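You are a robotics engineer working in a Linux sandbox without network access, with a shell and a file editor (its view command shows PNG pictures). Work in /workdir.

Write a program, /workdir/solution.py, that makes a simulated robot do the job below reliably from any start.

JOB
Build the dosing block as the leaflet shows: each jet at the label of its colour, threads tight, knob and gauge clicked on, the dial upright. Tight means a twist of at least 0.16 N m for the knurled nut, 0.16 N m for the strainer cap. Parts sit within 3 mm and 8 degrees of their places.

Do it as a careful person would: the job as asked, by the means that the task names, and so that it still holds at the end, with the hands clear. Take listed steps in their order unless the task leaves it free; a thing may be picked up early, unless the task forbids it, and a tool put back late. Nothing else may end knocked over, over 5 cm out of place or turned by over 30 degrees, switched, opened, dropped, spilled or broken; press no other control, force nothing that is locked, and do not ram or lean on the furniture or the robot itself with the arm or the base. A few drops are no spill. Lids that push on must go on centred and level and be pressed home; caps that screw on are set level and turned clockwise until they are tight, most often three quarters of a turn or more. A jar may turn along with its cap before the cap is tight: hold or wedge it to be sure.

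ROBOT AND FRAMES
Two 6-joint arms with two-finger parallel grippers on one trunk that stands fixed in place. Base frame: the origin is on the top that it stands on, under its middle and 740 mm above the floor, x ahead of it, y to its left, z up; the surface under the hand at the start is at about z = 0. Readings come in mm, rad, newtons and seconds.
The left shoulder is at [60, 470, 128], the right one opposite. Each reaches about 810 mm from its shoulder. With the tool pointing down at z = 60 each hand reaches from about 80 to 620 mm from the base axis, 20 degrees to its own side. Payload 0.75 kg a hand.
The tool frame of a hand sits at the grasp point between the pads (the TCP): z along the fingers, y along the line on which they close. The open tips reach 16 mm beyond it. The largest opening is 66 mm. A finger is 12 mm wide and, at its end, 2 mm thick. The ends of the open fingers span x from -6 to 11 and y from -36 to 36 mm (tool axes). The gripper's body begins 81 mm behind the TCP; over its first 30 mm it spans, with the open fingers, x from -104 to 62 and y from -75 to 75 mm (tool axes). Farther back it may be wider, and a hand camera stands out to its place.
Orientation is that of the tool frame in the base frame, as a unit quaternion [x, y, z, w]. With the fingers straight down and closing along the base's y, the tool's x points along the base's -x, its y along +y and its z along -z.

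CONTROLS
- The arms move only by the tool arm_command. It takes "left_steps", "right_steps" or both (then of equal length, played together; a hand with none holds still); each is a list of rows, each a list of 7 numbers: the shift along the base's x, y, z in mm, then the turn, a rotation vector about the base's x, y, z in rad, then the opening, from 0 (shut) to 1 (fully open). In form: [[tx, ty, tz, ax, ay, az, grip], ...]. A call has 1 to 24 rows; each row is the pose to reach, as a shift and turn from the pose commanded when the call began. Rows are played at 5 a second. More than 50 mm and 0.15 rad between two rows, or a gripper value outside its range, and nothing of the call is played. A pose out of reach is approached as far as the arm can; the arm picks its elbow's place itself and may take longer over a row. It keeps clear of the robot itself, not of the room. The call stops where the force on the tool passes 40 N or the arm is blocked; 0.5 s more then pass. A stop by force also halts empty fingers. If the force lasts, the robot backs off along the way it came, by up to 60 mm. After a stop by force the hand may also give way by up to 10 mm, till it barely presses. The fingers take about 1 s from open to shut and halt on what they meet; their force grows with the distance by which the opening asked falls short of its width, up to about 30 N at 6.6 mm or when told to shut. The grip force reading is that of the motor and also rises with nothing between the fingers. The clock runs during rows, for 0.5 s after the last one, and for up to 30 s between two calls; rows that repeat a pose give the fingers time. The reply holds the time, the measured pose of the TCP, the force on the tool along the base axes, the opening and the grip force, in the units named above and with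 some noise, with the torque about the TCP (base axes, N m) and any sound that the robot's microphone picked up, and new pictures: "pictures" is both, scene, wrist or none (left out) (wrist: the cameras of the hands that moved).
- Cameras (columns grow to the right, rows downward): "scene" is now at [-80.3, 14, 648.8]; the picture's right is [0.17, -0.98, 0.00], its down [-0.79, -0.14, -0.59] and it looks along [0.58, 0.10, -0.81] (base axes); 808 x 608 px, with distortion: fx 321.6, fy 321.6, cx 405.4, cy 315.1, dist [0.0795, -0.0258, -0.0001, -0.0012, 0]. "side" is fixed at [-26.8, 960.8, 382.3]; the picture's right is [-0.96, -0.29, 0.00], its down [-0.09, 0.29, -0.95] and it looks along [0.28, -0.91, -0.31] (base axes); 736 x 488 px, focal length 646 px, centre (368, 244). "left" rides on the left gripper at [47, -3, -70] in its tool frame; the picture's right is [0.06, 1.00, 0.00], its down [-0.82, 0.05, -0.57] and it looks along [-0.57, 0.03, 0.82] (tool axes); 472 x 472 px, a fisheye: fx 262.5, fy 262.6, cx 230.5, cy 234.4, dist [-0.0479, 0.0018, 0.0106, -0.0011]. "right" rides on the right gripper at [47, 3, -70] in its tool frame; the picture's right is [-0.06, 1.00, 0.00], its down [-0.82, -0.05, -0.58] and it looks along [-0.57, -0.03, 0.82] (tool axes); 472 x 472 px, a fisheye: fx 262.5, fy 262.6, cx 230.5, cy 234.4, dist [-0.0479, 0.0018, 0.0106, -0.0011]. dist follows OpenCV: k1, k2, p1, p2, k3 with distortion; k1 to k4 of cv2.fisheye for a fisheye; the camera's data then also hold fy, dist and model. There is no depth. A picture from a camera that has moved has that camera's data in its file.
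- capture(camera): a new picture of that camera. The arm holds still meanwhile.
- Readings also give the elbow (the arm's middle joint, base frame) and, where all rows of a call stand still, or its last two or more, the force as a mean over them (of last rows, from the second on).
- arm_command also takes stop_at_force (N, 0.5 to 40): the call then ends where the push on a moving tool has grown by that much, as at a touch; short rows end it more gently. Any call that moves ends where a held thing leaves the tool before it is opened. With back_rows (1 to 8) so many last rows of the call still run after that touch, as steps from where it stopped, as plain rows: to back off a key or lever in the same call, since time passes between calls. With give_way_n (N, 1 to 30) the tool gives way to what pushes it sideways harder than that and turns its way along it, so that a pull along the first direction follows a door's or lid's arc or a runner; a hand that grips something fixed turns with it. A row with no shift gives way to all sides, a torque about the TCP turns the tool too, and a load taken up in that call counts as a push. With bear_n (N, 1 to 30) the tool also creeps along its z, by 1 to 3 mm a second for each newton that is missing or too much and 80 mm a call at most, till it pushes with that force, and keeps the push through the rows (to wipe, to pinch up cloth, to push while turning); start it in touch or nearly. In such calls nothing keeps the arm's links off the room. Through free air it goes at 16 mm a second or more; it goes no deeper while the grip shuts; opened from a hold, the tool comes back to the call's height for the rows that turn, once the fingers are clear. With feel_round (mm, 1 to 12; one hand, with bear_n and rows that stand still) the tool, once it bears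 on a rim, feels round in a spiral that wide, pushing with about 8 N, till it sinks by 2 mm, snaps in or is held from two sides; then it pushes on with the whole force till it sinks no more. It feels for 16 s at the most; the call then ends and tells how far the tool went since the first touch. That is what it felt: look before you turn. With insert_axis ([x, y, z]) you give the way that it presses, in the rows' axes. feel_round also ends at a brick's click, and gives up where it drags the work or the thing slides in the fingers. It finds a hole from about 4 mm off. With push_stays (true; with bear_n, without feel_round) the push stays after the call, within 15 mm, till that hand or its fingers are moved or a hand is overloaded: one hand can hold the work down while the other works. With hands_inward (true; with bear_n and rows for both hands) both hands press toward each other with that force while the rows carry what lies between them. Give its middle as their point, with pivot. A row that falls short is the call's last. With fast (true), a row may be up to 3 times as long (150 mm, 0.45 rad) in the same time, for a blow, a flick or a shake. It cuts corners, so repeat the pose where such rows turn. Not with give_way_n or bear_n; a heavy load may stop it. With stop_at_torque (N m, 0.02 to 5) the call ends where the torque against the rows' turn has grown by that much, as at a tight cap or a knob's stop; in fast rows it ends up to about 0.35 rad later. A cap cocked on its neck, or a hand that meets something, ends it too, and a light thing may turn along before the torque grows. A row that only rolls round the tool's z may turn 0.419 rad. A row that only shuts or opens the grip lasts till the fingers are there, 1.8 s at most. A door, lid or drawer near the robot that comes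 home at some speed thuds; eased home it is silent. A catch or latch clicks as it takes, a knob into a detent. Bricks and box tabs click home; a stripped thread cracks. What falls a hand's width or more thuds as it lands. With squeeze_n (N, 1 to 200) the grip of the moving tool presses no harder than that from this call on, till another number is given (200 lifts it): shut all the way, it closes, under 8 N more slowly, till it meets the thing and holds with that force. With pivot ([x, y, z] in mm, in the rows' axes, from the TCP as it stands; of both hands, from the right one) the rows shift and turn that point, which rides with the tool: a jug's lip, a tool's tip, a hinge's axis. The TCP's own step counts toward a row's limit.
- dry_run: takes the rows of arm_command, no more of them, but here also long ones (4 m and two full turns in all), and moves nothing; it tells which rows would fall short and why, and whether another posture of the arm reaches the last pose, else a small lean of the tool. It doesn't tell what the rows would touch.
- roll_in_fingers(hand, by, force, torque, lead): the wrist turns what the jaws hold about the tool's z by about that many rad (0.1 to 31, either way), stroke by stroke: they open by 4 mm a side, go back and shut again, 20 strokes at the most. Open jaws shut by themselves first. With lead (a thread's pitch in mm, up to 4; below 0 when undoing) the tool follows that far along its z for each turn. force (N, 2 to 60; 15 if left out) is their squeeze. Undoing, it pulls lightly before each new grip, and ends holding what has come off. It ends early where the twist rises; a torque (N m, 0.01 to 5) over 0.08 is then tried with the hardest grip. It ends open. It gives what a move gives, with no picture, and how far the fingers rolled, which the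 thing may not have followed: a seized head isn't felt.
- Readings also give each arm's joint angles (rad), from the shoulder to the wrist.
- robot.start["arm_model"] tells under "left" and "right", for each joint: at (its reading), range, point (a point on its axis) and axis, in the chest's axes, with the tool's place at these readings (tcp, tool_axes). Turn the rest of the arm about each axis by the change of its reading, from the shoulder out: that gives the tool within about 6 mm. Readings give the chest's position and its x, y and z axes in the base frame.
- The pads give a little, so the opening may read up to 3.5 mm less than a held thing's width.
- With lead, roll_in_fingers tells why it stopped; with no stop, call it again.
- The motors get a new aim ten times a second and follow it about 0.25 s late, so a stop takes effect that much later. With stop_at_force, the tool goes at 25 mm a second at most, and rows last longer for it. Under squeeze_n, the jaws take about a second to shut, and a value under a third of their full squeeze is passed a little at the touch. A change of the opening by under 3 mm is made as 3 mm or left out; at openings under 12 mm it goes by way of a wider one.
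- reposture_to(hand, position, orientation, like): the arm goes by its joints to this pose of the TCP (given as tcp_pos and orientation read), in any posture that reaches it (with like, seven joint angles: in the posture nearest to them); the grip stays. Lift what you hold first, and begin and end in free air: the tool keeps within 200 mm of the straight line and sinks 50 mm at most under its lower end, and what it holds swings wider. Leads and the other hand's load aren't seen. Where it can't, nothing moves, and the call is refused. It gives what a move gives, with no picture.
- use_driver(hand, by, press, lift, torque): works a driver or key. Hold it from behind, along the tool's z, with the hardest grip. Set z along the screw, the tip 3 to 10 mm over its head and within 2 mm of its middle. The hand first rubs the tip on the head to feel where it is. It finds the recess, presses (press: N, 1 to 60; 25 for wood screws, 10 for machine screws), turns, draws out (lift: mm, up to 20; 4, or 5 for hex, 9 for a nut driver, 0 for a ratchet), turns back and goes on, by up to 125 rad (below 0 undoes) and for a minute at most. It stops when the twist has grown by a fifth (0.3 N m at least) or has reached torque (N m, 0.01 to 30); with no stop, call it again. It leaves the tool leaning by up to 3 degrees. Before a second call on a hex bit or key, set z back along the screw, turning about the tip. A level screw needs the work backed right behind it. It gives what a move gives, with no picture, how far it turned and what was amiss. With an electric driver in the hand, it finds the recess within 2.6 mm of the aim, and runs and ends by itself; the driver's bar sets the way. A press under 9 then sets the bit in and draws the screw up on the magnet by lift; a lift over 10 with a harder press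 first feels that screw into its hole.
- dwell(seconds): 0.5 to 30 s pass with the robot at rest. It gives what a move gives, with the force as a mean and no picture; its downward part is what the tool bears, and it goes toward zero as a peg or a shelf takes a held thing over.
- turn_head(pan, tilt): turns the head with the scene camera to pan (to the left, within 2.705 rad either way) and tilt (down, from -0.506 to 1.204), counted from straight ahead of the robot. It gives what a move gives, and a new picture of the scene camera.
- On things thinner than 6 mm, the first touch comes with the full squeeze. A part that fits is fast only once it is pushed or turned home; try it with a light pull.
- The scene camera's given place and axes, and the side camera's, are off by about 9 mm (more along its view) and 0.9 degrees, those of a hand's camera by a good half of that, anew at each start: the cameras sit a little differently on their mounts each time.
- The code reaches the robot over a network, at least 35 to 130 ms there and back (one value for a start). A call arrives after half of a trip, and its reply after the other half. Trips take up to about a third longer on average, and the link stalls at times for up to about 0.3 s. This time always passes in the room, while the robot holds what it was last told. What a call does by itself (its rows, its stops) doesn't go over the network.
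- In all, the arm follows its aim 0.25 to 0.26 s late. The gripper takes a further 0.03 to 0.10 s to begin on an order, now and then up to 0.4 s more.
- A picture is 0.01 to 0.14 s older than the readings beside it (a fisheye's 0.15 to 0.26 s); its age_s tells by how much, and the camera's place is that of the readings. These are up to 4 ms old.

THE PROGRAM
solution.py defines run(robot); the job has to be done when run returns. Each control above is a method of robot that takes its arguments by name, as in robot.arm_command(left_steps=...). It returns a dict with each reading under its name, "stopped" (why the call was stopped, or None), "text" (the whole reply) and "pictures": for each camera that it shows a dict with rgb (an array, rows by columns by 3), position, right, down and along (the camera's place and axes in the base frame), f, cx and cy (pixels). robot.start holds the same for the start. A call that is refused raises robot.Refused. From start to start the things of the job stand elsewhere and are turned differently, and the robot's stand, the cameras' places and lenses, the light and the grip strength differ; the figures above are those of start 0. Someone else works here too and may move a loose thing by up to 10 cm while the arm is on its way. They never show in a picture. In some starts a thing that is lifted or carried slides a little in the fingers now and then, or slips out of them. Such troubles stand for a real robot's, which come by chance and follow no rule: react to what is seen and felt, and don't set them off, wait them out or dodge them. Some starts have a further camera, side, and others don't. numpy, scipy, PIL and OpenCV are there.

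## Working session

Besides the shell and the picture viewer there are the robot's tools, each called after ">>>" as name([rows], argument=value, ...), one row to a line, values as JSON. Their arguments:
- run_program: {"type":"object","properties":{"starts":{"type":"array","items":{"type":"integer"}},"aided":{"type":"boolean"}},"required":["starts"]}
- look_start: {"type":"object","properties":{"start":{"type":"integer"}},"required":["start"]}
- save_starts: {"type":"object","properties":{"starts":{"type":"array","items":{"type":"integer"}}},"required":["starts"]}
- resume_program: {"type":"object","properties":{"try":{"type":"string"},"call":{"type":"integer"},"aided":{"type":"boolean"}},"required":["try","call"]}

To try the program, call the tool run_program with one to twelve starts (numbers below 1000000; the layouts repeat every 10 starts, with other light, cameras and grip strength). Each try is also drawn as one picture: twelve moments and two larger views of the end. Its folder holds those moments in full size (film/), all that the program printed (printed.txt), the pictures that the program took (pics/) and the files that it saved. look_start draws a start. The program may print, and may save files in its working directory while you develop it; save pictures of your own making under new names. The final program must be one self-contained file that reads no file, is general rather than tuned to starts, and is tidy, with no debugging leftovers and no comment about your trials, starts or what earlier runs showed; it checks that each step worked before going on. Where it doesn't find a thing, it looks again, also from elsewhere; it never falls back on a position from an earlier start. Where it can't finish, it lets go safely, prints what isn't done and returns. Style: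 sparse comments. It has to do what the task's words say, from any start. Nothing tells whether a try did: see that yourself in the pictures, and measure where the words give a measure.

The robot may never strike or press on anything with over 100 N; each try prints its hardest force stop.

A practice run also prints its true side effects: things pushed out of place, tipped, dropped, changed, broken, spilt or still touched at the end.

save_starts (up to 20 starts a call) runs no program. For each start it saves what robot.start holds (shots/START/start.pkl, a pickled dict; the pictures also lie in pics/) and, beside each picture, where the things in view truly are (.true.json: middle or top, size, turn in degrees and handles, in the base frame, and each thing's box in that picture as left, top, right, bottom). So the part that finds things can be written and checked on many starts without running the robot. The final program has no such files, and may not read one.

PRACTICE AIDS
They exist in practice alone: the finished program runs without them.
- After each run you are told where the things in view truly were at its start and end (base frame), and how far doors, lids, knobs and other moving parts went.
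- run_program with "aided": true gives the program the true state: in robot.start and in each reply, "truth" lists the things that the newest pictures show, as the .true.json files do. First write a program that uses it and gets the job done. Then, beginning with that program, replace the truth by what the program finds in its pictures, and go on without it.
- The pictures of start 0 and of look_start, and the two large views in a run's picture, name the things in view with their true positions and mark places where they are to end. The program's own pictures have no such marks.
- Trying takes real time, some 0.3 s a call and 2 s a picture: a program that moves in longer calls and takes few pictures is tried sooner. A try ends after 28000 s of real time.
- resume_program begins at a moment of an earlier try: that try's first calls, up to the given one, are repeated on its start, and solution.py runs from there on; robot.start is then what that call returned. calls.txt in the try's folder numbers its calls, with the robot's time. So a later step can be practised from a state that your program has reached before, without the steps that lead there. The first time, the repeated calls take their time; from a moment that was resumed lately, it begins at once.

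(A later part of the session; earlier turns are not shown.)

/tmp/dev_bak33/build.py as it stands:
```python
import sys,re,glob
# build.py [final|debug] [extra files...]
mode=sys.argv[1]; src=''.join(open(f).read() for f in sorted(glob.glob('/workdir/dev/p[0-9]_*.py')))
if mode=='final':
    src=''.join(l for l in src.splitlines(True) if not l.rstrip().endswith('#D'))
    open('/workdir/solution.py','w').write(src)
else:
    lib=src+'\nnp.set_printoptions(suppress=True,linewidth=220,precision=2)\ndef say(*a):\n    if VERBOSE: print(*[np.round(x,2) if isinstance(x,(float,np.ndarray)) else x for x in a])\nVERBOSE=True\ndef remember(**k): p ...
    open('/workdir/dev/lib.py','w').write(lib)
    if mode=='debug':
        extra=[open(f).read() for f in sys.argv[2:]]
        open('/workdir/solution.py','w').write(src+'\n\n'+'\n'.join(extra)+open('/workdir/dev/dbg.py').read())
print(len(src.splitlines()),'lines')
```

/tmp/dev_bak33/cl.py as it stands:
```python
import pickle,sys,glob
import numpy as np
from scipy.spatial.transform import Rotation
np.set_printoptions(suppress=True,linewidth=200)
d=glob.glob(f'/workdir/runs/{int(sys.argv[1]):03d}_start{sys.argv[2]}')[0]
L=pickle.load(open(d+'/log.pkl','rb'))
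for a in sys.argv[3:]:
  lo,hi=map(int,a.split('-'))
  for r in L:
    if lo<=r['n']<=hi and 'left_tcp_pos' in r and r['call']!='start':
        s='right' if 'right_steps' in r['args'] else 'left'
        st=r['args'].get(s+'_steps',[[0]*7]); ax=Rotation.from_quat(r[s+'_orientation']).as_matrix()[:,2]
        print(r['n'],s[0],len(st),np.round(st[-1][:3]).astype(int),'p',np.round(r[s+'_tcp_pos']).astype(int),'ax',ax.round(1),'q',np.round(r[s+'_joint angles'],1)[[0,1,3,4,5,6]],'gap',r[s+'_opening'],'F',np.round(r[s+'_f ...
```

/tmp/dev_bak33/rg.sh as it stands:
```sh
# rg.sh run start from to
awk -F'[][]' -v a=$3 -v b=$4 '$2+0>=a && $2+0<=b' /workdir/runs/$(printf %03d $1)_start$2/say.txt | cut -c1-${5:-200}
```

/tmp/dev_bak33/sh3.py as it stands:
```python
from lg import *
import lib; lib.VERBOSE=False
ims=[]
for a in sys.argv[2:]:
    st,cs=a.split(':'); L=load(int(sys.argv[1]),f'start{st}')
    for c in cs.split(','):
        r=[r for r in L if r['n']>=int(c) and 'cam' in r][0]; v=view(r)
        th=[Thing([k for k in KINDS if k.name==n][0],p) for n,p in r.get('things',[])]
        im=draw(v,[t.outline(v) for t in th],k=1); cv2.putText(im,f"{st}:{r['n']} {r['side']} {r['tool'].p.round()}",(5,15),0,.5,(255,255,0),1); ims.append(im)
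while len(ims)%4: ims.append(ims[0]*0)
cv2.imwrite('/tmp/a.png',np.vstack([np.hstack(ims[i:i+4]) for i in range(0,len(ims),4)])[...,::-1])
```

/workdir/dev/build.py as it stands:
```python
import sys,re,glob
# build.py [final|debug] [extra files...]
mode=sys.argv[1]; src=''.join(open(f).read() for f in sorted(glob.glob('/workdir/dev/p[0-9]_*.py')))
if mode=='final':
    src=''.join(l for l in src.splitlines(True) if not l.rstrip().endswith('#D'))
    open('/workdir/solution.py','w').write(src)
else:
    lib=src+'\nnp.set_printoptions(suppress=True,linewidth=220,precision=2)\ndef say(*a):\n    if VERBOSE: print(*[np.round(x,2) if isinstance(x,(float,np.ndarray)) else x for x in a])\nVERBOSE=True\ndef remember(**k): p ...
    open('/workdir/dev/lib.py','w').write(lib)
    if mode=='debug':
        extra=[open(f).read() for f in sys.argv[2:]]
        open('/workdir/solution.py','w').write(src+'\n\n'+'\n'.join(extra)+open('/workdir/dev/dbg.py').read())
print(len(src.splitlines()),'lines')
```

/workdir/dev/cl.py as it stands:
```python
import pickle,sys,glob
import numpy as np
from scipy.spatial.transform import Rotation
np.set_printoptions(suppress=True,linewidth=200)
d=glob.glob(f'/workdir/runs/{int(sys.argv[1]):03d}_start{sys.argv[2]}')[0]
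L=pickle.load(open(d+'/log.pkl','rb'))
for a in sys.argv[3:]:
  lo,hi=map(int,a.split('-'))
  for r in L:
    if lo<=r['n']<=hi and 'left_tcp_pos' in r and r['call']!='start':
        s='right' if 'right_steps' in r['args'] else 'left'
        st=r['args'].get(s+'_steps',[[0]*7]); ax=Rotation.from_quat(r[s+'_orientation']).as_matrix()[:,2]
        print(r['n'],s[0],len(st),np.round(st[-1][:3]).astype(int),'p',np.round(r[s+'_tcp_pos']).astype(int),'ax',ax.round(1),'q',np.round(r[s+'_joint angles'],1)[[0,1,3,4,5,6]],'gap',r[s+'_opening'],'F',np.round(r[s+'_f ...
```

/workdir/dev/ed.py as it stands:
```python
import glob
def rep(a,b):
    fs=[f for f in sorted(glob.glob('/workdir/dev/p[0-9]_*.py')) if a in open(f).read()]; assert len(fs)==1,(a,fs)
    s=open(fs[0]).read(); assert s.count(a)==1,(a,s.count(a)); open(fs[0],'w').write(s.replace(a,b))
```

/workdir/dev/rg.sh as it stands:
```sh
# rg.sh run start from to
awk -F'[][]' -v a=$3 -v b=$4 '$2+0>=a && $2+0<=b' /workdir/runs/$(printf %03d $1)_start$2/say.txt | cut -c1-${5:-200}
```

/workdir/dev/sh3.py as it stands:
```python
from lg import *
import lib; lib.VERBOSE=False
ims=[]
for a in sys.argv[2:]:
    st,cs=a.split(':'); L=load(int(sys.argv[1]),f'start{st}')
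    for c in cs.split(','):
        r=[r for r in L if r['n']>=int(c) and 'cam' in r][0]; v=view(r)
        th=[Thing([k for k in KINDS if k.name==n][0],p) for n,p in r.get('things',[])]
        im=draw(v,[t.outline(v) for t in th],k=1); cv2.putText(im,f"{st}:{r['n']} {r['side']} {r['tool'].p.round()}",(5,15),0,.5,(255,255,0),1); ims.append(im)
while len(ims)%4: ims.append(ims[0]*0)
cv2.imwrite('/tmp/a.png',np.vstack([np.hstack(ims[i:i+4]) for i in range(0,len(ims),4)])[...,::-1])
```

>>> run_program(starts=[61,62,63,64,65,66,67,68], aided=true)

```text
start 61: the program ran to its end; ended at 1130 s after 836 calls; force stops 0; side effects: none; picture: runs/035_start61/film.png
truly, at the start (base frame, mm): dosing block middle [376.0, 101.0, 30.0], turned -95.0 degrees; check valve middle [405.0, 417.0, 17.0], turned -90.0 degrees; green jet middle [330.0, 293.0, 13.0], turned -90.0 degrees; hose tail middle [237.0, 403.0, 26.0], turned -178.0 degrees; check valve middle [405.0, 355.0, 17.0], turned -90.0 degrees; blue jet middle [305.0, 441.0, 13.0], turned -155.0 degrees; hose tail middle [283.0, 337.0, 26.0], turned 102.0 degrees; check valve middle [405.0, 293.0, 17.0], turned -90.0 degrees; red jet middle [282.0, 381.0, 13.0], turned 159.0 degrees; hose tail middle [225.0, 318.0, 26.0], turned 86.0 degrees; mesh strainer middle [330.0, -115.0, 24.0], turned -90.0 degrees; knurled nut middle [405.0, -107.0, 23.0], turned -90.0 degrees; knurled nut middle [405.0, -175.0, 23.0], turned -90.0 degrees; knurled nut middle [405.0, -243.0, 23.0], turned -90.0 degrees; strainer cap middle [339.0, -180.0, 26.0], turned -19.0 degrees; flow knob middle [185.0, -113.0, 11.0], turned 101.0 degrees
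truly, at the end (base frame, mm): dosing block middle [376.0, 101.0, 30.0], turned -95.0 degrees; check valve middle [199.0, 128.0, 13.0], turned 148.0 degrees; green jet middle [330.0, 293.0, 13.0], turned -90.0 degrees; hose tail middle [238.0, 403.0, 26.0], turned -178.0 degrees; check valve middle [406.0, 355.0, 17.0], turned -90.0 degrees; blue jet middle [306.0, 441.0, 13.0], turned -155.0 degrees; hose tail middle [112.0, 118.0, 22.0], turned 78.0 degrees; check valve middle [405.0, 293.0, 17.0], turned -90.0 degrees; red jet middle [467.0, 266.0, 9.0], turned 127.0 degrees; hose tail middle [226.0, 319.0, 26.0], turned 86.0 degrees; mesh strainer middle [151.0, -56.0, 20.0], turned 57.0 degrees; knurled nut middle [405.0, -107.0, 23.0], turned -90.0 degrees; knurled nut middle [405.0, -175.0, 23.0], turned -90.0 degrees; knurled nut middle [138.0, 45.0, 19.0], turned -14.0 degrees; strainer cap middle [161.0, 209.0, 22.0], turned -130.0 degrees; flow knob middle [213.0, 13.0, 11.0], turned 131.0 degrees
[71] DROP check valve [403. 414.  86.]
[76] attempt 1: slipped
[134] RECOVERED valve 63
[173] DROP flow knob [ 176. -121.   74.]
[178] attempt 1: slipped
[232] RECOVERED knob 59
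[269] DROP hose tail [319. 232. 184.]
[273] attempt 1: slipped
[366] RECOVERED tail 97
[405] DROP strainer cap [ 335. -183.  121.]
[410] attempt 1: slipped
[524] RECOVERED cap 119
[561] DROP knurled nut [ 397. -246.  123.]
[566] attempt 1: slipped
[620] RECOVERED nut 59
[661] DROP red jet [353. 160. 177.]
[665] attempt 1: slipped
[681] attempt 2: the fingers missed the red jet
[697] attempt 3: the fingers missed the red jet
[712] attempt 4: the fingers missed the red jet
[730] attempt 5: the fingers missed the red jet
[730] LOST red
[748] DROP mesh strainer [135. -59. 109.]
[754] attempt 1: slipped
[814] RECOVERED mesh 66
[836] calls 836 real 862 cpu 144 sim 1129.6

start 62: the program ran to its end; ended at 1822 s after 1111 calls; force stops 0; side effects: dose bowl on the floor; picture: runs/035_start62/film.png
truly, at the start (base frame, mm): dosing block middle [307.0, 100.0, 30.0], turned -163.0 degrees; check valve middle [405.0, 417.0, 17.0], turned -90.0 degrees; green jet middle [330.0, 293.0, 13.0], turned -90.0 degrees; hose tail middle [300.0, 398.0, 26.0], turned -173.0 degrees; check valve middle [405.0, 355.0, 17.0], turned -90.0 degrees; blue jet middle [276.0, 487.0, 9.0], turned -107.0 degrees; hose tail middle [182.0, 244.0, 22.0], turned -142.0 degrees; check valve middle [405.0, 293.0, 17.0], turned -90.0 degrees; red jet middle [330.0, 355.0, 13.0], turned -90.0 degrees; hose tail middle [167.0, 348.0, 22.0], turned 13.0 degrees; mesh strainer middle [330.0, -115.0, 24.0], turned -90.0 degrees; knurled nut middle [405.0, -107.0, 23.0], turned -90.0 degrees; knurled nut middle [405.0, -175.0, 23.0], turned -90.0 degrees; knurled nut middle [405.0, -243.0, 23.0], turned -90.0 degrees; strainer cap middle [322.0, -202.0, 26.0], turned -104.0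 degrees; flow knob middle [259.0, -155.0, 15.0], turned 25.0 degrees
truly, at the end (base frame, mm): dosing block middle [307.0, 100.0, 30.0], turned -163.0 degrees; check valve middle [405.0, 417.0, 17.0], turned -90.0 degrees; green jet middle [330.0, 293.0, 13.0], turned -90.0 degrees; hose tail middle [300.0, 398.0, 26.0], turned -173.0 degrees; check valve middle [361.0, -14.0, 13.0], turned 134.0 degrees; blue jet middle [276.0, 487.0, 9.0], turned -107.0 degrees; hose tail middle [185.0, 212.0, 22.0], turned -112.0 degrees; check valve middle [405.0, 293.0, 17.0], turned -90.0 degrees; red jet middle [13.0, 134.0, 9.0], turned 34.0 degrees; hose tail middle [167.0, 348.0, 22.0], turned 13.0 degrees; mesh strainer middle [97.0, 130.0, 20.0], turned -109.0 degrees; knurled nut middle [151.0, -51.0, 19.0], turned -88.0 degrees; knurled nut middle [406.0, -178.0, 23.0], turned -90.0 degrees; knurled nut middle [406.0, -246.0, 23.0], turned -90.0 degrees; strainer cap middle [-157.0, -425.0, -721.0], turned -139.0 degrees; flow knob middle [73.0, 209.0, 11.0], turned 105.0 degrees
[76] DROP knurled nut [ 361. -117.  111.]
[82] attempt 1: slipped
[135] RECOVERED nut 59
[176] DROP mesh strainer [ 320. -117.  152.]
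[181] attempt 1: slipped
[317] RECOVERED mesh 141
[357] DROP strainer cap [ 314. -200.  124.]
[362] attempt 1: slipped
[414] attempt 2: no strainer cap is to be found within reach
[465] attempt 3: no strainer cap is to be found within reach
[516] attempt 4: no strainer cap is to be found within reach
[568] attempt 5: no strainer cap is to be found within reach
[568] LOST cap
[582] DROP flow knob [ 254. -162.   80.]
[587] attempt 1: slipped
[697] RECOVERED knob 115
[731] DROP check valve [404. 345.  99.]
[736] attempt 1: slipped
[797] RECOVERED valve 66
[833] DROP hose tail [173. 243. 124.]
[838] attempt 1: slipped
[907] RECOVERED tail 74
[944] DROP red jet [313. 200. 178.]
[948] attempt 1: slipped
[1029] attempt 2: no red jet is to be found within reach
[1078] attempt 3: the fingers missed the red jet
[1094] attempt 4: the fingers missed the red jet
[1107] attempt 5: the fingers missed the red jet
[1107] LOST red
[1111] calls 1111 real 1390 cpu 319 sim 1821.5

start 63: the program ran to its end; ended at 1362 s after 820 calls; force stops 1, the hardest at 45 N; side effects: dose bowl on the floor; picture: runs/035_start63/film.png
truly, at the start (base frame, mm): dosing block middle [357.0, 150.0, 30.0], turned -85.0 degrees; check valve middle [405.0, 467.0, 17.0], turned -90.0 degrees; green jet middle [330.0, 343.0, 13.0], turned -90.0 degrees; hose tail middle [278.0, 457.0, 26.0], turned 103.0 degrees; check valve middle [405.0, 405.0, 17.0], turned -90.0 degrees; blue jet middle [330.0, 467.0, 13.0], turned -90.0 degrees; hose tail middle [176.0, 299.0, 22.0], turned 102.0 degrees; check valve middle [405.0, 343.0, 17.0], turned -90.0 degrees; red jet middle [327.0, 426.0, 13.0], turned -134.0 degrees; hose tail middle [287.0, 356.0, 26.0], turned 25.0 degrees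; mesh strainer middle [330.0, -65.0, 24.0], turned -90.0 degrees; knurled nut middle [405.0, -57.0, 23.0], turned -90.0 degrees; knurled nut middle [405.0, -125.0, 23.0], turned -90.0 degrees; knurled nut middle [405.0, -193.0, 23.0], turned -90.0 degrees; strainer cap middle [345.0, -254.0, 22.0], turned 130.0 degrees; flow knob middle [173.0, -22.0, 11.0], turned 9.0 degrees
truly, at the end (base frame, mm): dosing block middle [357.0, 150.0, 30.0], turned -85.0 degrees; check valve middle [388.0, 198.0, 44.0], turned -108.0 degrees; green jet middle [330.0, 343.0, 13.0], turned -90.0 degrees; hose tail middle [211.0, 211.0, 22.0], turned -26.0 degrees; check valve middle [405.0, 405.0, 17.0], turned -90.0 degrees; blue jet middle [138.0, 149.0, 9.0], turned 4.0 degrees; hose tail middle [176.0, 299.0, 22.0], turned 102.0 degrees; check valve middle [405.0, 343.0, 17.0], turned -90.0 degrees; red jet middle [327.0, 426.0, 13.0], turned -134.0 degrees; hose tail middle [287.0, 356.0, 26.0], turned 25.0 degrees; mesh strainer middle [254.0, -67.0, 24.0], turned 30.0 degrees; knurled nut middle [405.0, -57.0, 23.0], turned -90.0 degrees; knurled nut middle [153.0, -42.0, 19.0], turned -91.0 degrees; knurled nut middle [405.0, -193.0, 23.0], turned -90.0 degrees; strainer cap middle [-484.0, -51.0, -721.0], turned -47.0 degrees; flow knob middle [214.0, 29.0, 11.0], turned -80.0 degrees
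[85] DROP flow knob [171. -33.  85.]
[90] attempt 1: slipped
[111] RECOVERED knob 26
[155] DROP strainer cap [ 344. -263.  104.]
[160] attempt 1: slipped
[212] attempt 2: no strainer cap is to be found within reach
[263] attempt 3: no strainer cap is to be found within reach
[314] attempt 4: no strainer cap is to be found within reach
[366] attempt 5: no strainer cap is to be found within reach
[366] LOST cap
[381] DROP hose tail [291. 450. 106.]
[386] attempt 1: slipped
[402] RECOVERED tail 21
[441] DROP mesh strainer [335. -71.  79.]
[446] attempt 1: slipped
[505] RECOVERED mesh 64
[543] DROP check valve [355. 168. 175.]
[547] attempt 1: slipped
[565] attempt 2: the fingers missed the check valve
[589] attempt 3: the fingers missed the check valve
[599] attempt 4: stopped in row 1 (left hand): the force on the tool passed its limit at 45 N (the readings are from after the stop)
[612] attempt 5: the fingers missed the check valve
[612] LOST valve
[628] DROP knurled nut [ 409. -132.  101.]
[633] attempt 1: slipped
[684] RECOVERED nut 56
[722] DROP blue jet [347. 463.  76.]
[727] attempt 1: slipped
[791] RECOVERED blue 69
[820] calls 820 real 1107 cpu 250 sim 1362.1

start 64: the program ran to its end; ended at 1874 s after 1239 calls; force stops 0; side effects: none; picture: runs/035_start64/film.png
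truly, at the start (base frame, mm): dosing block middle [281.0, 112.0, 30.0], turned -3.0 degrees; check valve middle [405.0, 417.0, 17.0], turned -90.0 degrees; green jet middle [330.0, 293.0, 13.0], turned -90.0 degrees; hose tail middle [240.0, 398.0, 26.0], turned -37.0 degrees; check valve middle [405.0, 355.0, 17.0], turned -90.0 degrees; blue jet middle [316.0, 421.0, 13.0], turned -38.0 degrees; hose tail middle [171.0, 253.0, 22.0], turned 124.0 degrees; check valve middle [405.0, 293.0, 17.0], turned -90.0 degrees; red jet middle [299.0, 330.0, 13.0], turned -50.0 degrees; hose tail middle [180.0, 347.0, 22.0], turned 78.0 degrees; mesh strainer middle [330.0, -115.0, 24.0], turned -90.0 degrees; knurled nut middle [405.0, -107.0, 23.0], turned -90.0 degrees; knurled nut middle [405.0, -175.0, 23.0], turned -90.0 degrees; knurled nut middle [405.0, -243.0, 23.0], turned -90.0 degrees; strainer cap middle [345.0, -226.0, 26.0], turned -172.0 degrees; flow knob middle [233.0, -164.0, 15.0], turned -93.0 degrees
truly, at the end (base frame, mm): dosing block middle [281.0, 112.0, 30.0], turned -3.0 degrees; check valve middle [405.0, 417.0, 17.0], turned -90.0 degrees; green jet middle [283.0, 149.0, 62.0], turned -85.0 degrees; hose tail middle [240.0, 398.0, 26.0], turned -37.0 degrees; check valve middle [405.0, 355.0, 17.0], turned -90.0 degrees; blue jet middle [316.0, 421.0, 13.0], turned -38.0 degrees; hose tail middle [152.0, 320.0, 10.0], turned 177.0 degrees; check valve middle [92.0, 119.0, 13.0], turned -128.0 degrees; red jet middle [299.0, 330.0, 13.0], turned -50.0 degrees; hose tail middle [92.0, 215.0, 22.0], turned -162.0 degrees; mesh strainer middle [266.0, -22.0, 20.0], turned 73.0 degrees; knurled nut middle [140.0, -71.0, 19.0], turned 176.0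 degrees; knurled nut middle [405.0, -175.0, 23.0], turned -90.0 degrees; knurled nut middle [405.0, -243.0, 23.0], turned -90.0 degrees; strainer cap middle [192.0, -5.0, 22.0], turned -44.0 degrees; flow knob middle [341.0, -19.0, 11.0], turned -122.0 degrees
[71] DROP knurled nut [ 398. -105.  128.]
[76] attempt 1: slipped
[131] attempt 2: the knurled nut does not come down on the table
[214] RECOVERED nut 143
[252] DROP mesh strainer [ 323. -111.  130.]
[257] attempt 1: slipped
[323] RECOVERED mesh 71
[363] DROP check valve [408. 299. 127.]
[368] attempt 1: slipped
[426] RECOVERED valve 63
[464] DROP hose tail [168. 256.  92.]
[469] attempt 1: slipped
[560] RECOVERED tail 96
[597] DROP flow knob [ 230. -164.  110.]
[602] attempt 1: slipped
[656] RECOVERED knob 59
[691] DROP green jet [295. 147. 189.]
[695] attempt 1: slipped
[788] attempt 2: no green jet is to be found within reach
[903] attempt 3: no green jet is to be found within reach
[992] attempt 4: the fingers missed the green jet
[1127] attempt 5: no green jet is to be found within reach
[1127] LOST green
[1143] DROP strainer cap [238. -47. 181.]
[1147] attempt 1: slipped
[1212] RECOVERED cap 69
[1239] calls 1239 real 1405 cpu 333 sim 1873.6

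start 65: the program ran to its end; ended at 1309 s after 992 calls; force stops 0; side effects: none; picture: runs/035_start65/film.png
truly, at the start (base frame, mm): dosing block middle [331.0, 98.0, 30.0], turned -173.0 degrees; check valve middle [404.0, 466.0, 17.0], turned -90.0 degrees; green jet middle [328.0, 343.0, 13.0], turned -90.0 degrees; hose tail middle [254.0, 482.0, 26.0], turned 21.0 degrees; check valve middle [404.0, 404.0, 17.0], turned -91.0 degrees; blue jet middle [330.0, 486.0, 13.0], turned -172.0 degrees; hose tail middle [165.0, 349.0, 22.0], turned 52.0 degrees; check valve middle [403.0, 342.0, 17.0], turned -91.0 degrees; red jet middle [292.0, 398.0, 13.0], turned 37.0 degrees; hose tail middle [248.0, 400.0, 26.0], turned -24.0 degrees; mesh strainer middle [330.0, -65.0, 24.0], turned -90.0 degrees; knurled nut middle [405.0, -57.0, 23.0], turned -90.0 degrees; knurled nut middle [405.0, -125.0, 23.0], turned -90.0 degrees; knurled nut middle [405.0, -193.0, 23.0], turned -90.0 degrees; strainer cap middle [289.0, -262.0, 22.0], turned 105.0 degrees; flow knob middle [175.0, -97.0, 11.0], turned 57.0 degrees
truly, at the end (base frame, mm): dosing block middle [331.0, 98.0, 30.0], turned -173.0 degrees; check valve middle [403.0, 466.0, 17.0], turned -90.0 degrees; green jet middle [327.0, 343.0, 13.0], turned -90.0 degrees; hose tail middle [253.0, 482.0, 26.0], turned 21.0 degrees; check valve middle [141.0, 251.0, 13.0], turned -61.0 degrees; blue jet middle [403.0, 240.0, 9.0], turned 12.0 degrees; hose tail middle [165.0, 349.0, 22.0], turned 52.0 degrees; check valve middle [316.0, 237.0, 13.0], turned -106.0 degrees; red jet middle [291.0, 398.0, 13.0], turned 37.0 degrees; hose tail middle [228.0, 233.0, 22.0], turned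 -149.0 degrees; mesh strainer middle [103.0, -96.0, 20.0], turned -170.0 degrees; knurled nut middle [405.0, -57.0, 23.0], turned -90.0 degrees; knurled nut middle [255.0, -67.0, 23.0], turned 131.0 degrees; knurled nut middle [405.0, -193.0, 23.0], turned -90.0 degrees; strainer cap middle [142.0, 65.0, 22.0], turned 15.0 degrees; flow knob middle [129.0, 162.0, 11.0], turned -116.0 degrees
[72] DROP strainer cap [ 223. -105.  180.]
[76] attempt 1: slipped
[188] RECOVERED cap 116
[223] DROP hose tail [249. 396. 124.]
[228] attempt 1: slipped
[244] RECOVERED tail 21
[283] DROP flow knob [ 175. -100.   71.]
[288] attempt 1: slipped
[487] RECOVERED knob 204
[521] DROP check valve [409. 401. 101.]
[526] attempt 1: slipped
[620] RECOVERED valve 99
[663] DROP blue jet [332. 472. 116.]
[668] attempt 1: slipped
[726] RECOVERED blue 63
[763] DROP mesh strainer [328. -61. 123.]
[768] attempt 1: slipped
[824] RECOVERED mesh 61
[864] DROP knurled nut [226. -27. 181.]
[868] attempt 1: slipped
[970] RECOVERED nut 106
[992] calls 992 real 1004 cpu 168 sim 1309.0

start 66: the program ran to its end; ended at 1255 s after 952 calls; force stops 0; side effects: none; picture: runs/035_start66/film.png
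truly, at the start (base frame, mm): dosing block middle [273.0, 91.0, 30.0], turned 177.0 degrees; check valve middle [405.0, 417.0, 17.0], turned -90.0 degrees; green jet middle [330.0, 293.0, 13.0], turned -90.0 degrees; hose tail middle [271.0, 383.0, 26.0], turned -166.0 degrees; check valve middle [405.0, 355.0, 17.0], turned -90.0 degrees; blue jet middle [277.0, 481.0, 9.0], turned 145.0 degrees; hose tail middle [180.0, 309.0, 22.0], turned -112.0 degrees; check valve middle [405.0, 293.0, 17.0], turned -90.0 degrees; red jet middle [310.0, 356.0, 13.0], turned 167.0 degrees; hose tail middle [232.0, 292.0, 26.0], turned -143.0 degrees; mesh strainer middle [330.0, -115.0, 24.0], turned -90.0 degrees; knurled nut middle [405.0, -107.0, 23.0], turned -90.0 degrees; knurled nut middle [405.0, -175.0, 23.0], turned -90.0 degrees; knurled nut middle [405.0, -243.0, 23.0], turned -90.0 degrees; strainer cap middle [330.0, -225.0, 26.0], turned -90.0 degrees; flow knob middle [163.0, -161.0, 11.0], turned 164.0 degrees
truly, at the end (base frame, mm): dosing block middle [273.0, 91.0, 30.0], turned 177.0 degrees; check valve middle [404.0, 417.0, 17.0], turned -90.0 degrees; green jet middle [329.0, 293.0, 13.0], turned -90.0 degrees; hose tail middle [270.0, 383.0, 26.0], turned -165.0 degrees; check valve middle [423.0, 203.0, 13.0], turned 170.0 degrees; blue jet middle [277.0, 481.0, 9.0], turned 145.0 degrees; hose tail middle [180.0, 309.0, 22.0], turned -112.0 degrees; check valve middle [404.0, 293.0, 17.0], turned -90.0 degrees; red jet middle [362.0, 355.0, 13.0], turned 93.0 degrees; hose tail middle [35.0, 221.0, 22.0], turned 33.0 degrees; mesh strainer middle [156.0, -64.0, 20.0], turned 158.0 degrees; knurled nut middle [123.0, 237.0, 19.0], turned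 -6.0 degrees; knurled nut middle [108.0, -100.0, 19.0], turned -17.0 degrees; knurled nut middle [403.0, -239.0, 23.0], turned -91.0 degrees; strainer cap middle [84.0, 135.0, 22.0], turned -22.0 degrees; flow knob middle [360.0, 203.0, 11.0], turned -38.0 degrees
[77] DROP mesh strainer [ 323. -108.  137.]
[82] attempt 1: slipped
[156] attempt 2: the fingers missed the mesh strainer
[223] RECOVERED mesh 146
[268] DROP strainer cap [ 255. -100.  186.]
[272] attempt 1: slipped
[416] RECOVERED cap 148
[452] DROP knurled nut [399. -98.  81.]
[457] attempt 1: slipped
[563] RECOVERED nut 111
[600] DROP check valve [398. 368.  81.]
[605] attempt 1: slipped
[620] RECOVERED valve 20
[661] DROP hose tail [222. 301.  81.]
[666] attempt 1: slipped
[760] RECOVERED tail 99
[795] DROP red jet [310. 364. 111.]
[800] attempt 1: slipped
[818] RECOVERED red 23
[859] DROP flow knob [ 154. -158.   69.]
[864] attempt 1: slipped
[925] RECOVERED knob 66
[952] calls 952 real 1006 cpu 186 sim 1255.3

start 67: the program ran to its end; ended at 1778 s after 1065 calls; force stops 0; side effects: none; picture: runs/035_start67/film.png
truly, at the start (base frame, mm): dosing block middle [335.0, 78.0, 30.0], turned -86.0 degrees; check valve middle [405.0, 417.0, 17.0], turned -90.0 degrees; green jet middle [330.0, 293.0, 13.0], turned -90.0 degrees; hose tail middle [322.0, 489.0, 22.0], turned 171.0 degrees; check valve middle [405.0, 355.0, 17.0], turned -90.0 degrees; blue jet middle [285.0, 484.0, 9.0], turned -1.0 degrees; hose tail middle [189.0, 317.0, 22.0], turned 14.0 degrees; check valve middle [405.0, 293.0, 17.0], turned -90.0 degrees; red jet middle [304.0, 353.0, 13.0], turned 73.0 degrees; hose tail middle [255.0, 293.0, 26.0], turned -90.0 degrees; mesh strainer middle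 [330.0, -115.0, 24.0], turned -90.0 degrees; knurled nut middle [405.0, -107.0, 23.0], turned -90.0 degrees; knurled nut middle [405.0, -175.0, 23.0], turned -90.0 degrees; knurled nut middle [405.0, -243.0, 23.0], turned -90.0 degrees; strainer cap middle [348.0, -169.0, 26.0], turned -170.0 degrees; flow knob middle [160.0, -157.0, 11.0], turned -144.0 degrees
truly, at the end (base frame, mm): dosing block middle [335.0, 78.0, 30.0], turned -86.0 degrees; check valve middle [169.0, 214.0, 13.0], turned -135.0 degrees; green jet middle [183.0, 130.0, 9.0], turned -176.0 degrees; hose tail middle [319.0, 602.0, 10.0], turned -176.0 degrees; check valve middle [405.0, 355.0, 17.0], turned -90.0 degrees; blue jet middle [285.0, 484.0, 9.0], turned -1.0 degrees; hose tail middle [189.0, 317.0, 22.0], turned 14.0 degrees; check valve middle [405.0, 293.0, 17.0], turned -91.0 degrees; red jet middle [304.0, 353.0, 13.0], turned 73.0 degrees; hose tail middle [255.0, 293.0, 26.0], turned -90.0 degrees; mesh strainer middle [94.0, 126.0, 20.0], turned 110.0 degrees; knurled nut middle [405.0, -107.0, 23.0], turned -90.0 degrees; knurled nut middle [405.0, -175.0, 23.0], turned -90.0 degrees; knurled nut middle [159.0, 35.0, 19.0], turned -14.0 degrees; strainer cap middle [148.0, -66.0, 22.0], turned 154.0 degrees; flow knob middle [211.0, -23.0, 11.0], turned 106.0 degrees
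[67] DROP knurled nut [ 393. -248.  103.]
[72] attempt 1: slipped
[122] RECOVERED nut 55
[166] DROP strainer cap [ 335. -172.  131.]
[171] attempt 1: slipped
[222] RECOVERED cap 56
[258] DROP green jet [333. 281. 132.]
[263] attempt 1: slipped
[347] attempt 2: shifted
[409] RECOVERED green 151
[448] DROP mesh strainer [ 322. -117.  147.]
[453] attempt 1: slipped
[512] RECOVERED mesh 64
[552] DROP check valve [407. 405. 112.]
[557] attempt 1: slipped
[658] RECOVERED valve 106
[697] DROP flow knob [ 150. -166.   91.]
[702] attempt 1: slipped
[806] RECOVERED knob 109
[847] DROP hose tail [321. 479. 118.]
[852] attempt 1: slipped
[909] attempt 2: no hose tail is to be found within reach
[960] attempt 3: no hose tail is to be found within reach
[1011] attempt 4: no hose tail is to be found within reach
[1063] attempt 5: no hose tail is to be found within reach
[1063] LOST tail
[1065] calls 1065 real 1371 cpu 343 sim 1777.6

start 68: the program ran to its end; ended at 1846 s after 1128 calls; force stops 0; side effects: none; picture: runs/035_start68/film.png
truly, at the start (base frame, mm): dosing block middle [346.0, 94.0, 30.0], turned -94.0 degrees; check valve middle [405.0, 417.0, 17.0], turned -90.0 degrees; green jet middle [330.0, 293.0, 13.0], turned -90.0 degrees; hose tail middle [226.0, 473.0, 22.0], turned 104.0 degrees; check valve middle [405.0, 355.0, 17.0], turned -90.0 degrees; blue jet middle [281.0, 494.0, 9.0], turned 56.0 degrees; hose tail middle [165.0, 293.0, 22.0], turned -27.0 degrees; check valve middle [405.0, 293.0, 17.0], turned -90.0 degrees; red jet middle [277.0, 402.0, 13.0], turned -84.0 degrees; hose tail middle [191.0, 343.0, 22.0], turned 73.0 degrees; mesh strainer middle [330.0, -115.0, 24.0], turned -90.0 degrees; knurled nut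 middle [405.0, -107.0, 23.0], turned -90.0 degrees; knurled nut middle [405.0, -175.0, 23.0], turned -90.0 degrees; knurled nut middle [405.0, -243.0, 23.0], turned -90.0 degrees; strainer cap middle [93.0, -224.0, 22.0], turned 78.0 degrees; flow knob middle [179.0, -109.0, 11.0], turned 154.0 degrees
truly, at the end (base frame, mm): dosing block middle [346.0, 94.0, 30.0], turned -94.0 degrees; check valve middle [405.0, 417.0, 17.0], turned -90.0 degrees; green jet middle [330.0, 293.0, 13.0], turned -90.0 degrees; hose tail middle [245.0, 607.0, 22.0], turned 55.0 degrees; check valve middle [300.0, 271.0, 16.0], turned 156.0 degrees; blue jet middle [281.0, 494.0, 9.0], turned 56.0 degrees; hose tail middle [165.0, 293.0, 22.0], turned -27.0 degrees; check valve middle [80.0, 261.0, 13.0], turned 43.0 degrees; red jet middle [143.0, 203.0, 9.0], turned -125.0 degrees; hose tail middle [191.0, 343.0, 22.0], turned 73.0 degrees; mesh strainer middle [208.0, 146.0, 20.0], turned 90.0 degrees; knurled nut middle [405.0, -107.0, 23.0], turned -90.0 degrees; knurled nut middle [405.0, -175.0, 23.0], turned -90.0 degrees; knurled nut middle [184.0, 37.0, 19.0], turned -126.0 degrees; strainer cap middle [120.0, 110.0, 22.0], turned -9.0 degrees; flow knob middle [159.0, -63.0, 11.0], turned -155.0 degrees
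[71] DROP knurled nut [210. -25. 197.]
[75] attempt 1: slipped
[94] attempt 2: the fingers missed the knurled nut
[113] attempt 3: the fingers missed the knurled nut
[267] RECOVERED nut 196
[305] DROP strainer cap [  91. -236.   99.]
[310] attempt 1: slipped
[366] RECOVERED cap 61
[426] DROP hose tail [226. 464.  98.]
[431] attempt 1: slipped
[483] attempt 2: no hose tail is to be found within reach
[534] attempt 3: no hose tail is to be found within reach
[585] attempt 4: no hose tail is to be found within reach
[637] attempt 5: no hose tail is to be found within reach
[637] LOST tail
[655] DROP flow knob [ 178. -118.  106.]
[660] attempt 1: slipped
[766] RECOVERED knob 111
[803] DROP mesh strainer [ 325. -119.  115.]
[808] attempt 1: slipped
[869] RECOVERED mesh 66
[905] DROP red jet [278. 394. 121.]
[910] attempt 1: slipped
[1006] RECOVERED red 101
[1043] DROP check valve [387. 260. 186.]
[1047] attempt 1: slipped
[1103] RECOVERED valve 60
[1128] calls 1128 real 1466 cpu 412 sim 1846.0
```

```bash
cd /workdir/dev; for a in "61 665 730" "62 1060 1107" "63 590 600" "64 76 135"; do echo "== $a"; bash rg.sh 35 $a 150 | grep -vE "checkpoint|observed" | cut -c1-150 | head -12; done; python cl.py 35 61 672-681; python sh3.py 35 61:670 62:1082 63:594 67:856 68:435 64:1100,112,131
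```

```text
== 61 665 730
[665] PRINT attempt 1: slipped
[672] seen red jet [468.63 265.74   8.34] 92.49 0.78 -55.22
[681] gripped 31.6 [-5.77  0.38 21.27] short 12.72
[681] PRINT attempt 2: the fingers missed the red jet
[688] seen red jet [467.73 265.26   8.82] 91.83 0.83 -55.9
[697] gripped 25.7 [12.02 -0.38 20.35] short 11.54
[697] PRINT attempt 3: the fingers missed the red jet
[703] seen red jet [467.95 265.57   9.52] 91.61 0.79 -55.74
[712] gripped 31.6 [12.35  0.43 19.8 ] short 11.0
[712] PRINT attempt 4: the fingers missed the red jet
[719] seen red jet [468.43 266.04   8.23] 92.44 0.8 -56.58
[730] gripped 25.7 [-6.85 -0.23 20.99] short 12.43
== 62 1060 1107
[1065] leaned look 0.28 [-0.06  1.2  -0.06] 51.4
[1078] gripped 31.6 [ 3.23  2.32 22.21] short 10.55
[1078] PRINT attempt 3: the fingers missed the red jet
[1085] seen red jet [211.06  53.7   32.26] 105.86 0.63 21.63
[1094] gripped 25.8 [-6.62 -0.69 16.65] short 11.65
[1094] PRINT attempt 4: the fingers missed the red jet
[1100] seen red jet [222.07  55.74  28.75] 104.44 0.65 20.58
[1107] gripped 31.6 [-7.58 -1.43 20.08] short 14.73
[1107] PRINT attempt 5: the fingers missed the red jet
[1107] PRINT LOST red
== 63 590 600
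[595] seen check valve [378.26 185.06  49.99] 87.47 0.71 -54.91
[599] STOPPED stopped in row 1 (left hand): the force on the tool passed its limit at 45 N (the readings are from after the stop); the commanded pose 
[599] PRINT attempt 4: stopped in row 1 (left hand): the force on the tool passed its limit at 45 N (the readings are from after the stop)
== 64 76 135
[76] PRINT attempt 1: slipped
[83] seen knurled nut [363.99 -24.06  39.49] 178.7 0.73 179.95
[88] leaned look 0.57 [ 1.33  0.1  -0.83] 141.65
[93] gripped 37.5 [-9.41 -0.83 -6.58] short -0.21
[97] spot [211.  -20.   20.3] [ 1. -0.  0.] 18.81
[101] held [0.7, 0.31, 0.28, 0.59, 0.67, 0.55, 0.33, 0.51, 0.23] 0.38 [-10.97  -0.11  -6.53] moved [-1.56 -0.11  0.06  0.12  1.03 -0.  ] axis [36.27 -
[102] SHORT
[103] SHORT
[104] SHORT
[105] SHORT
[106] SHORT
[107] SHORT
673 l 3 [0 0 0] p [469 268  77] ax [ 0.  0. -1.] q [ 0.5  0.4  1.5 -0.   1.2  1.2] gap 32.0 F [-2  1  3]  
674 l 3 [ -1  -2 -40] p [469 266  41] ax [ 0.  0. -1.] q [ 0.5  0.5  1.6 -0.   1.1  1.2] gap 32.0 F [ 2 -1  4]  
675 l 2 [ -1  -1 -17] p [469 266  28] ax [ 0.  0. -1.] q [ 0.5  0.5  1.6 -0.   1.1  1.2] gap 32.0 F [-1  0 11]  
676 l 1 [-2 -1 -8] p [469 266  28] ax [ 0.  0. -1.] q [ 0.5  0.5  1.6 -0.   1.1  1.2] gap 32.8 F [-1  0 24]  
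677 l 1 [0 0 3] p [470 266  28] ax [ 0.  0. -1.] q [ 0.5  0.5  1.6 -0.   1.1  1.2] gap 32.8 F [-2  3 21]  
678 l 1 [0 0 3] p [469 266  28] ax [ 0.  0. -1.] q [ 0.5  0.5  1.6 -0.   1.1  1.2] gap 32.4 F [-3  2 16]  
679 l 1 [0 0 2] p [469 266  28] ax [ 0.  0. -1.] q [ 0.5  0.5  1.6 -0.   1.1  1.2] gap 32.0 F [ 2  0 12]  
680 l 1 [0 0 1] p [469 266  28] ax [ 0.  0. -1.] q [ 0.5  0.5  1.6 -0.   1.1  1.2] gap 31.6 F [-2  1  9]  
681 l 1 [0 0 1] p [469 266  28] ax [ 0.  0. -1.] q [ 0.5  0.5  1.6 -0.   1.1  1.2] gap 31.6 F [-1  1  7]  
```

View /tmp/a.png

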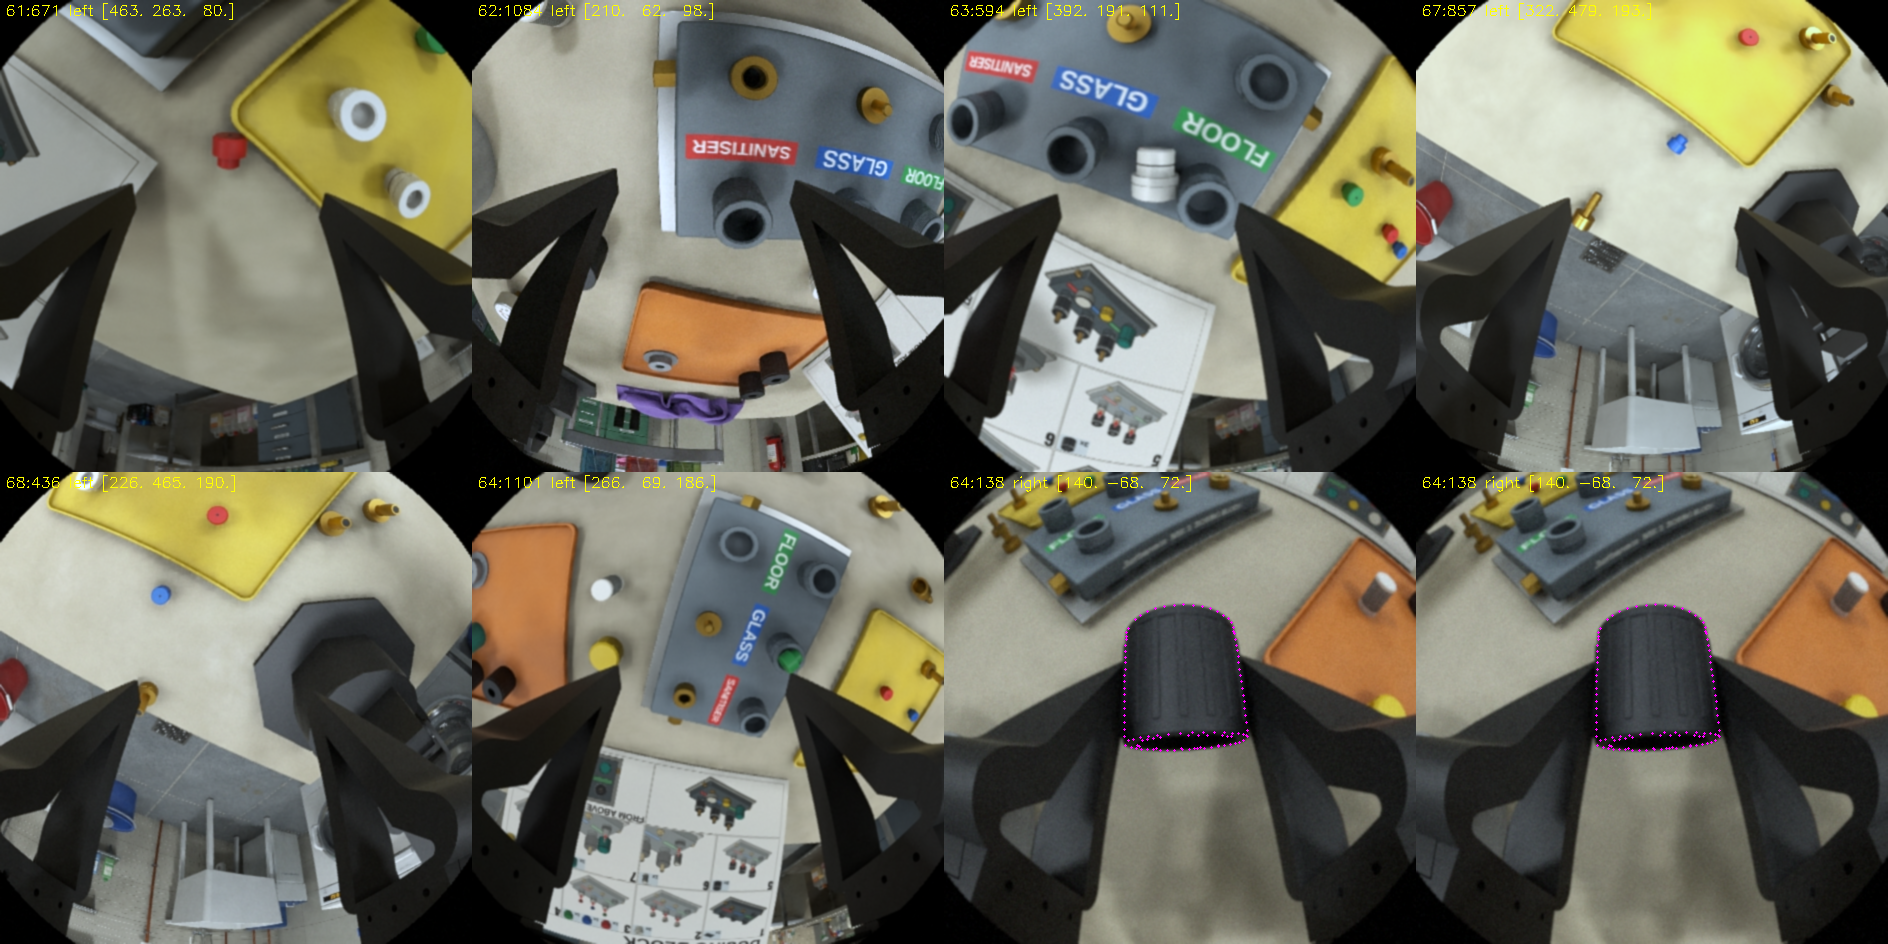

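```bash
cd /workdir/dev; python - <<'E'
from ed import rep
rep("abs(point[1]) < 580","abs(point[1]) < 620")
E
python build.py final; python lint.py; awk 'length>125 {print NR": "$0}' ../solution.py
```

```text
1835 lines
once: []
unused in grasp_for {'held'}
unused in inspect {'held'}
unused in work {None}
long lines [(670, 133), (794, 135), (942, 136), (1457, 135)]
['open']
670:         self.spread = np.r_[ARM_SPREAD, MOUNT_SPREAD, [0.5, 0.5, 0.2, 1e-3, 1e-3, 2e-3] if known else [50, 50, 0.2, 1e-3, 1e-3, 0.2]]
784: VALVE = Kind("check valve", ((9.5, 0, 13.7), (12.45, 13.7, 26)), ((6.35, 26),), ANY, PALE, BRIGHT, 1, 1, 16.5, 0.0, (1.4, 1.57))
787: TAIL = Kind("hose tail", ((12.75, 0, 13), (5.25, 13, 43)), ((3.45, 43),), BRASS, (0.4, 9), ANY, 0, 1, 17.0, 9.2, (1.57, 1.86))
794:              ANY, PALE, BRIGHT, 2, 2, 21.0, 0.0, (1.57, 0.8), Kind("stem", ((6.0, 0, 17),), (), BRASS, (0.4, 9), ANY, 0, 0, 0.0), 18.8)
942:         return [(piece, p) for p in points[peaks][np.argsort(-merit[peaks])] if apart(p, centre) < half and allowed(p)][:6 + 3 * fallen]
1062:         self.robot_parts = [(Pose(arm.chain.shoulder * [1, 1, 0]), [(108, 0, 100)]) for arm in arms] + [(Pose(), [(60, 0, 700)])]
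1165: SLIDES = ((0, 0, 0), (0, 6, 0), (0, 12, 0), (3.5, 0, 0), (-3.5, 0, 0), (0, 0, 0.17), (0, 0, -0.17), (0, 0, 0.38), (0, 0, -0.38))
1333:         around = in_hand.project(before(np.r_[circle((bottom - 8) * EZ, radius + 7).points, circle(top * EZ, radius + 7).points]))
1406:                 if thing.kind is carried.kind or hidden(thing.middle[None], view.pose.p, carried.pose, carried.kind.layers, 4)[0]:
1455:             *(Step(NUT, port, shoulder + TAIL.height, shoulder + TAIL.layers[0][2], rim - 7.6, "screw", 4.8) for port in PORTS),
1457:             Step(CAP, STRAINER_PORT, sieve_seat + STRAINER.height, sieve_seat + STRAINER.height, STRAINER_PORT[2] - 7.6, "screw", 4.8),
```

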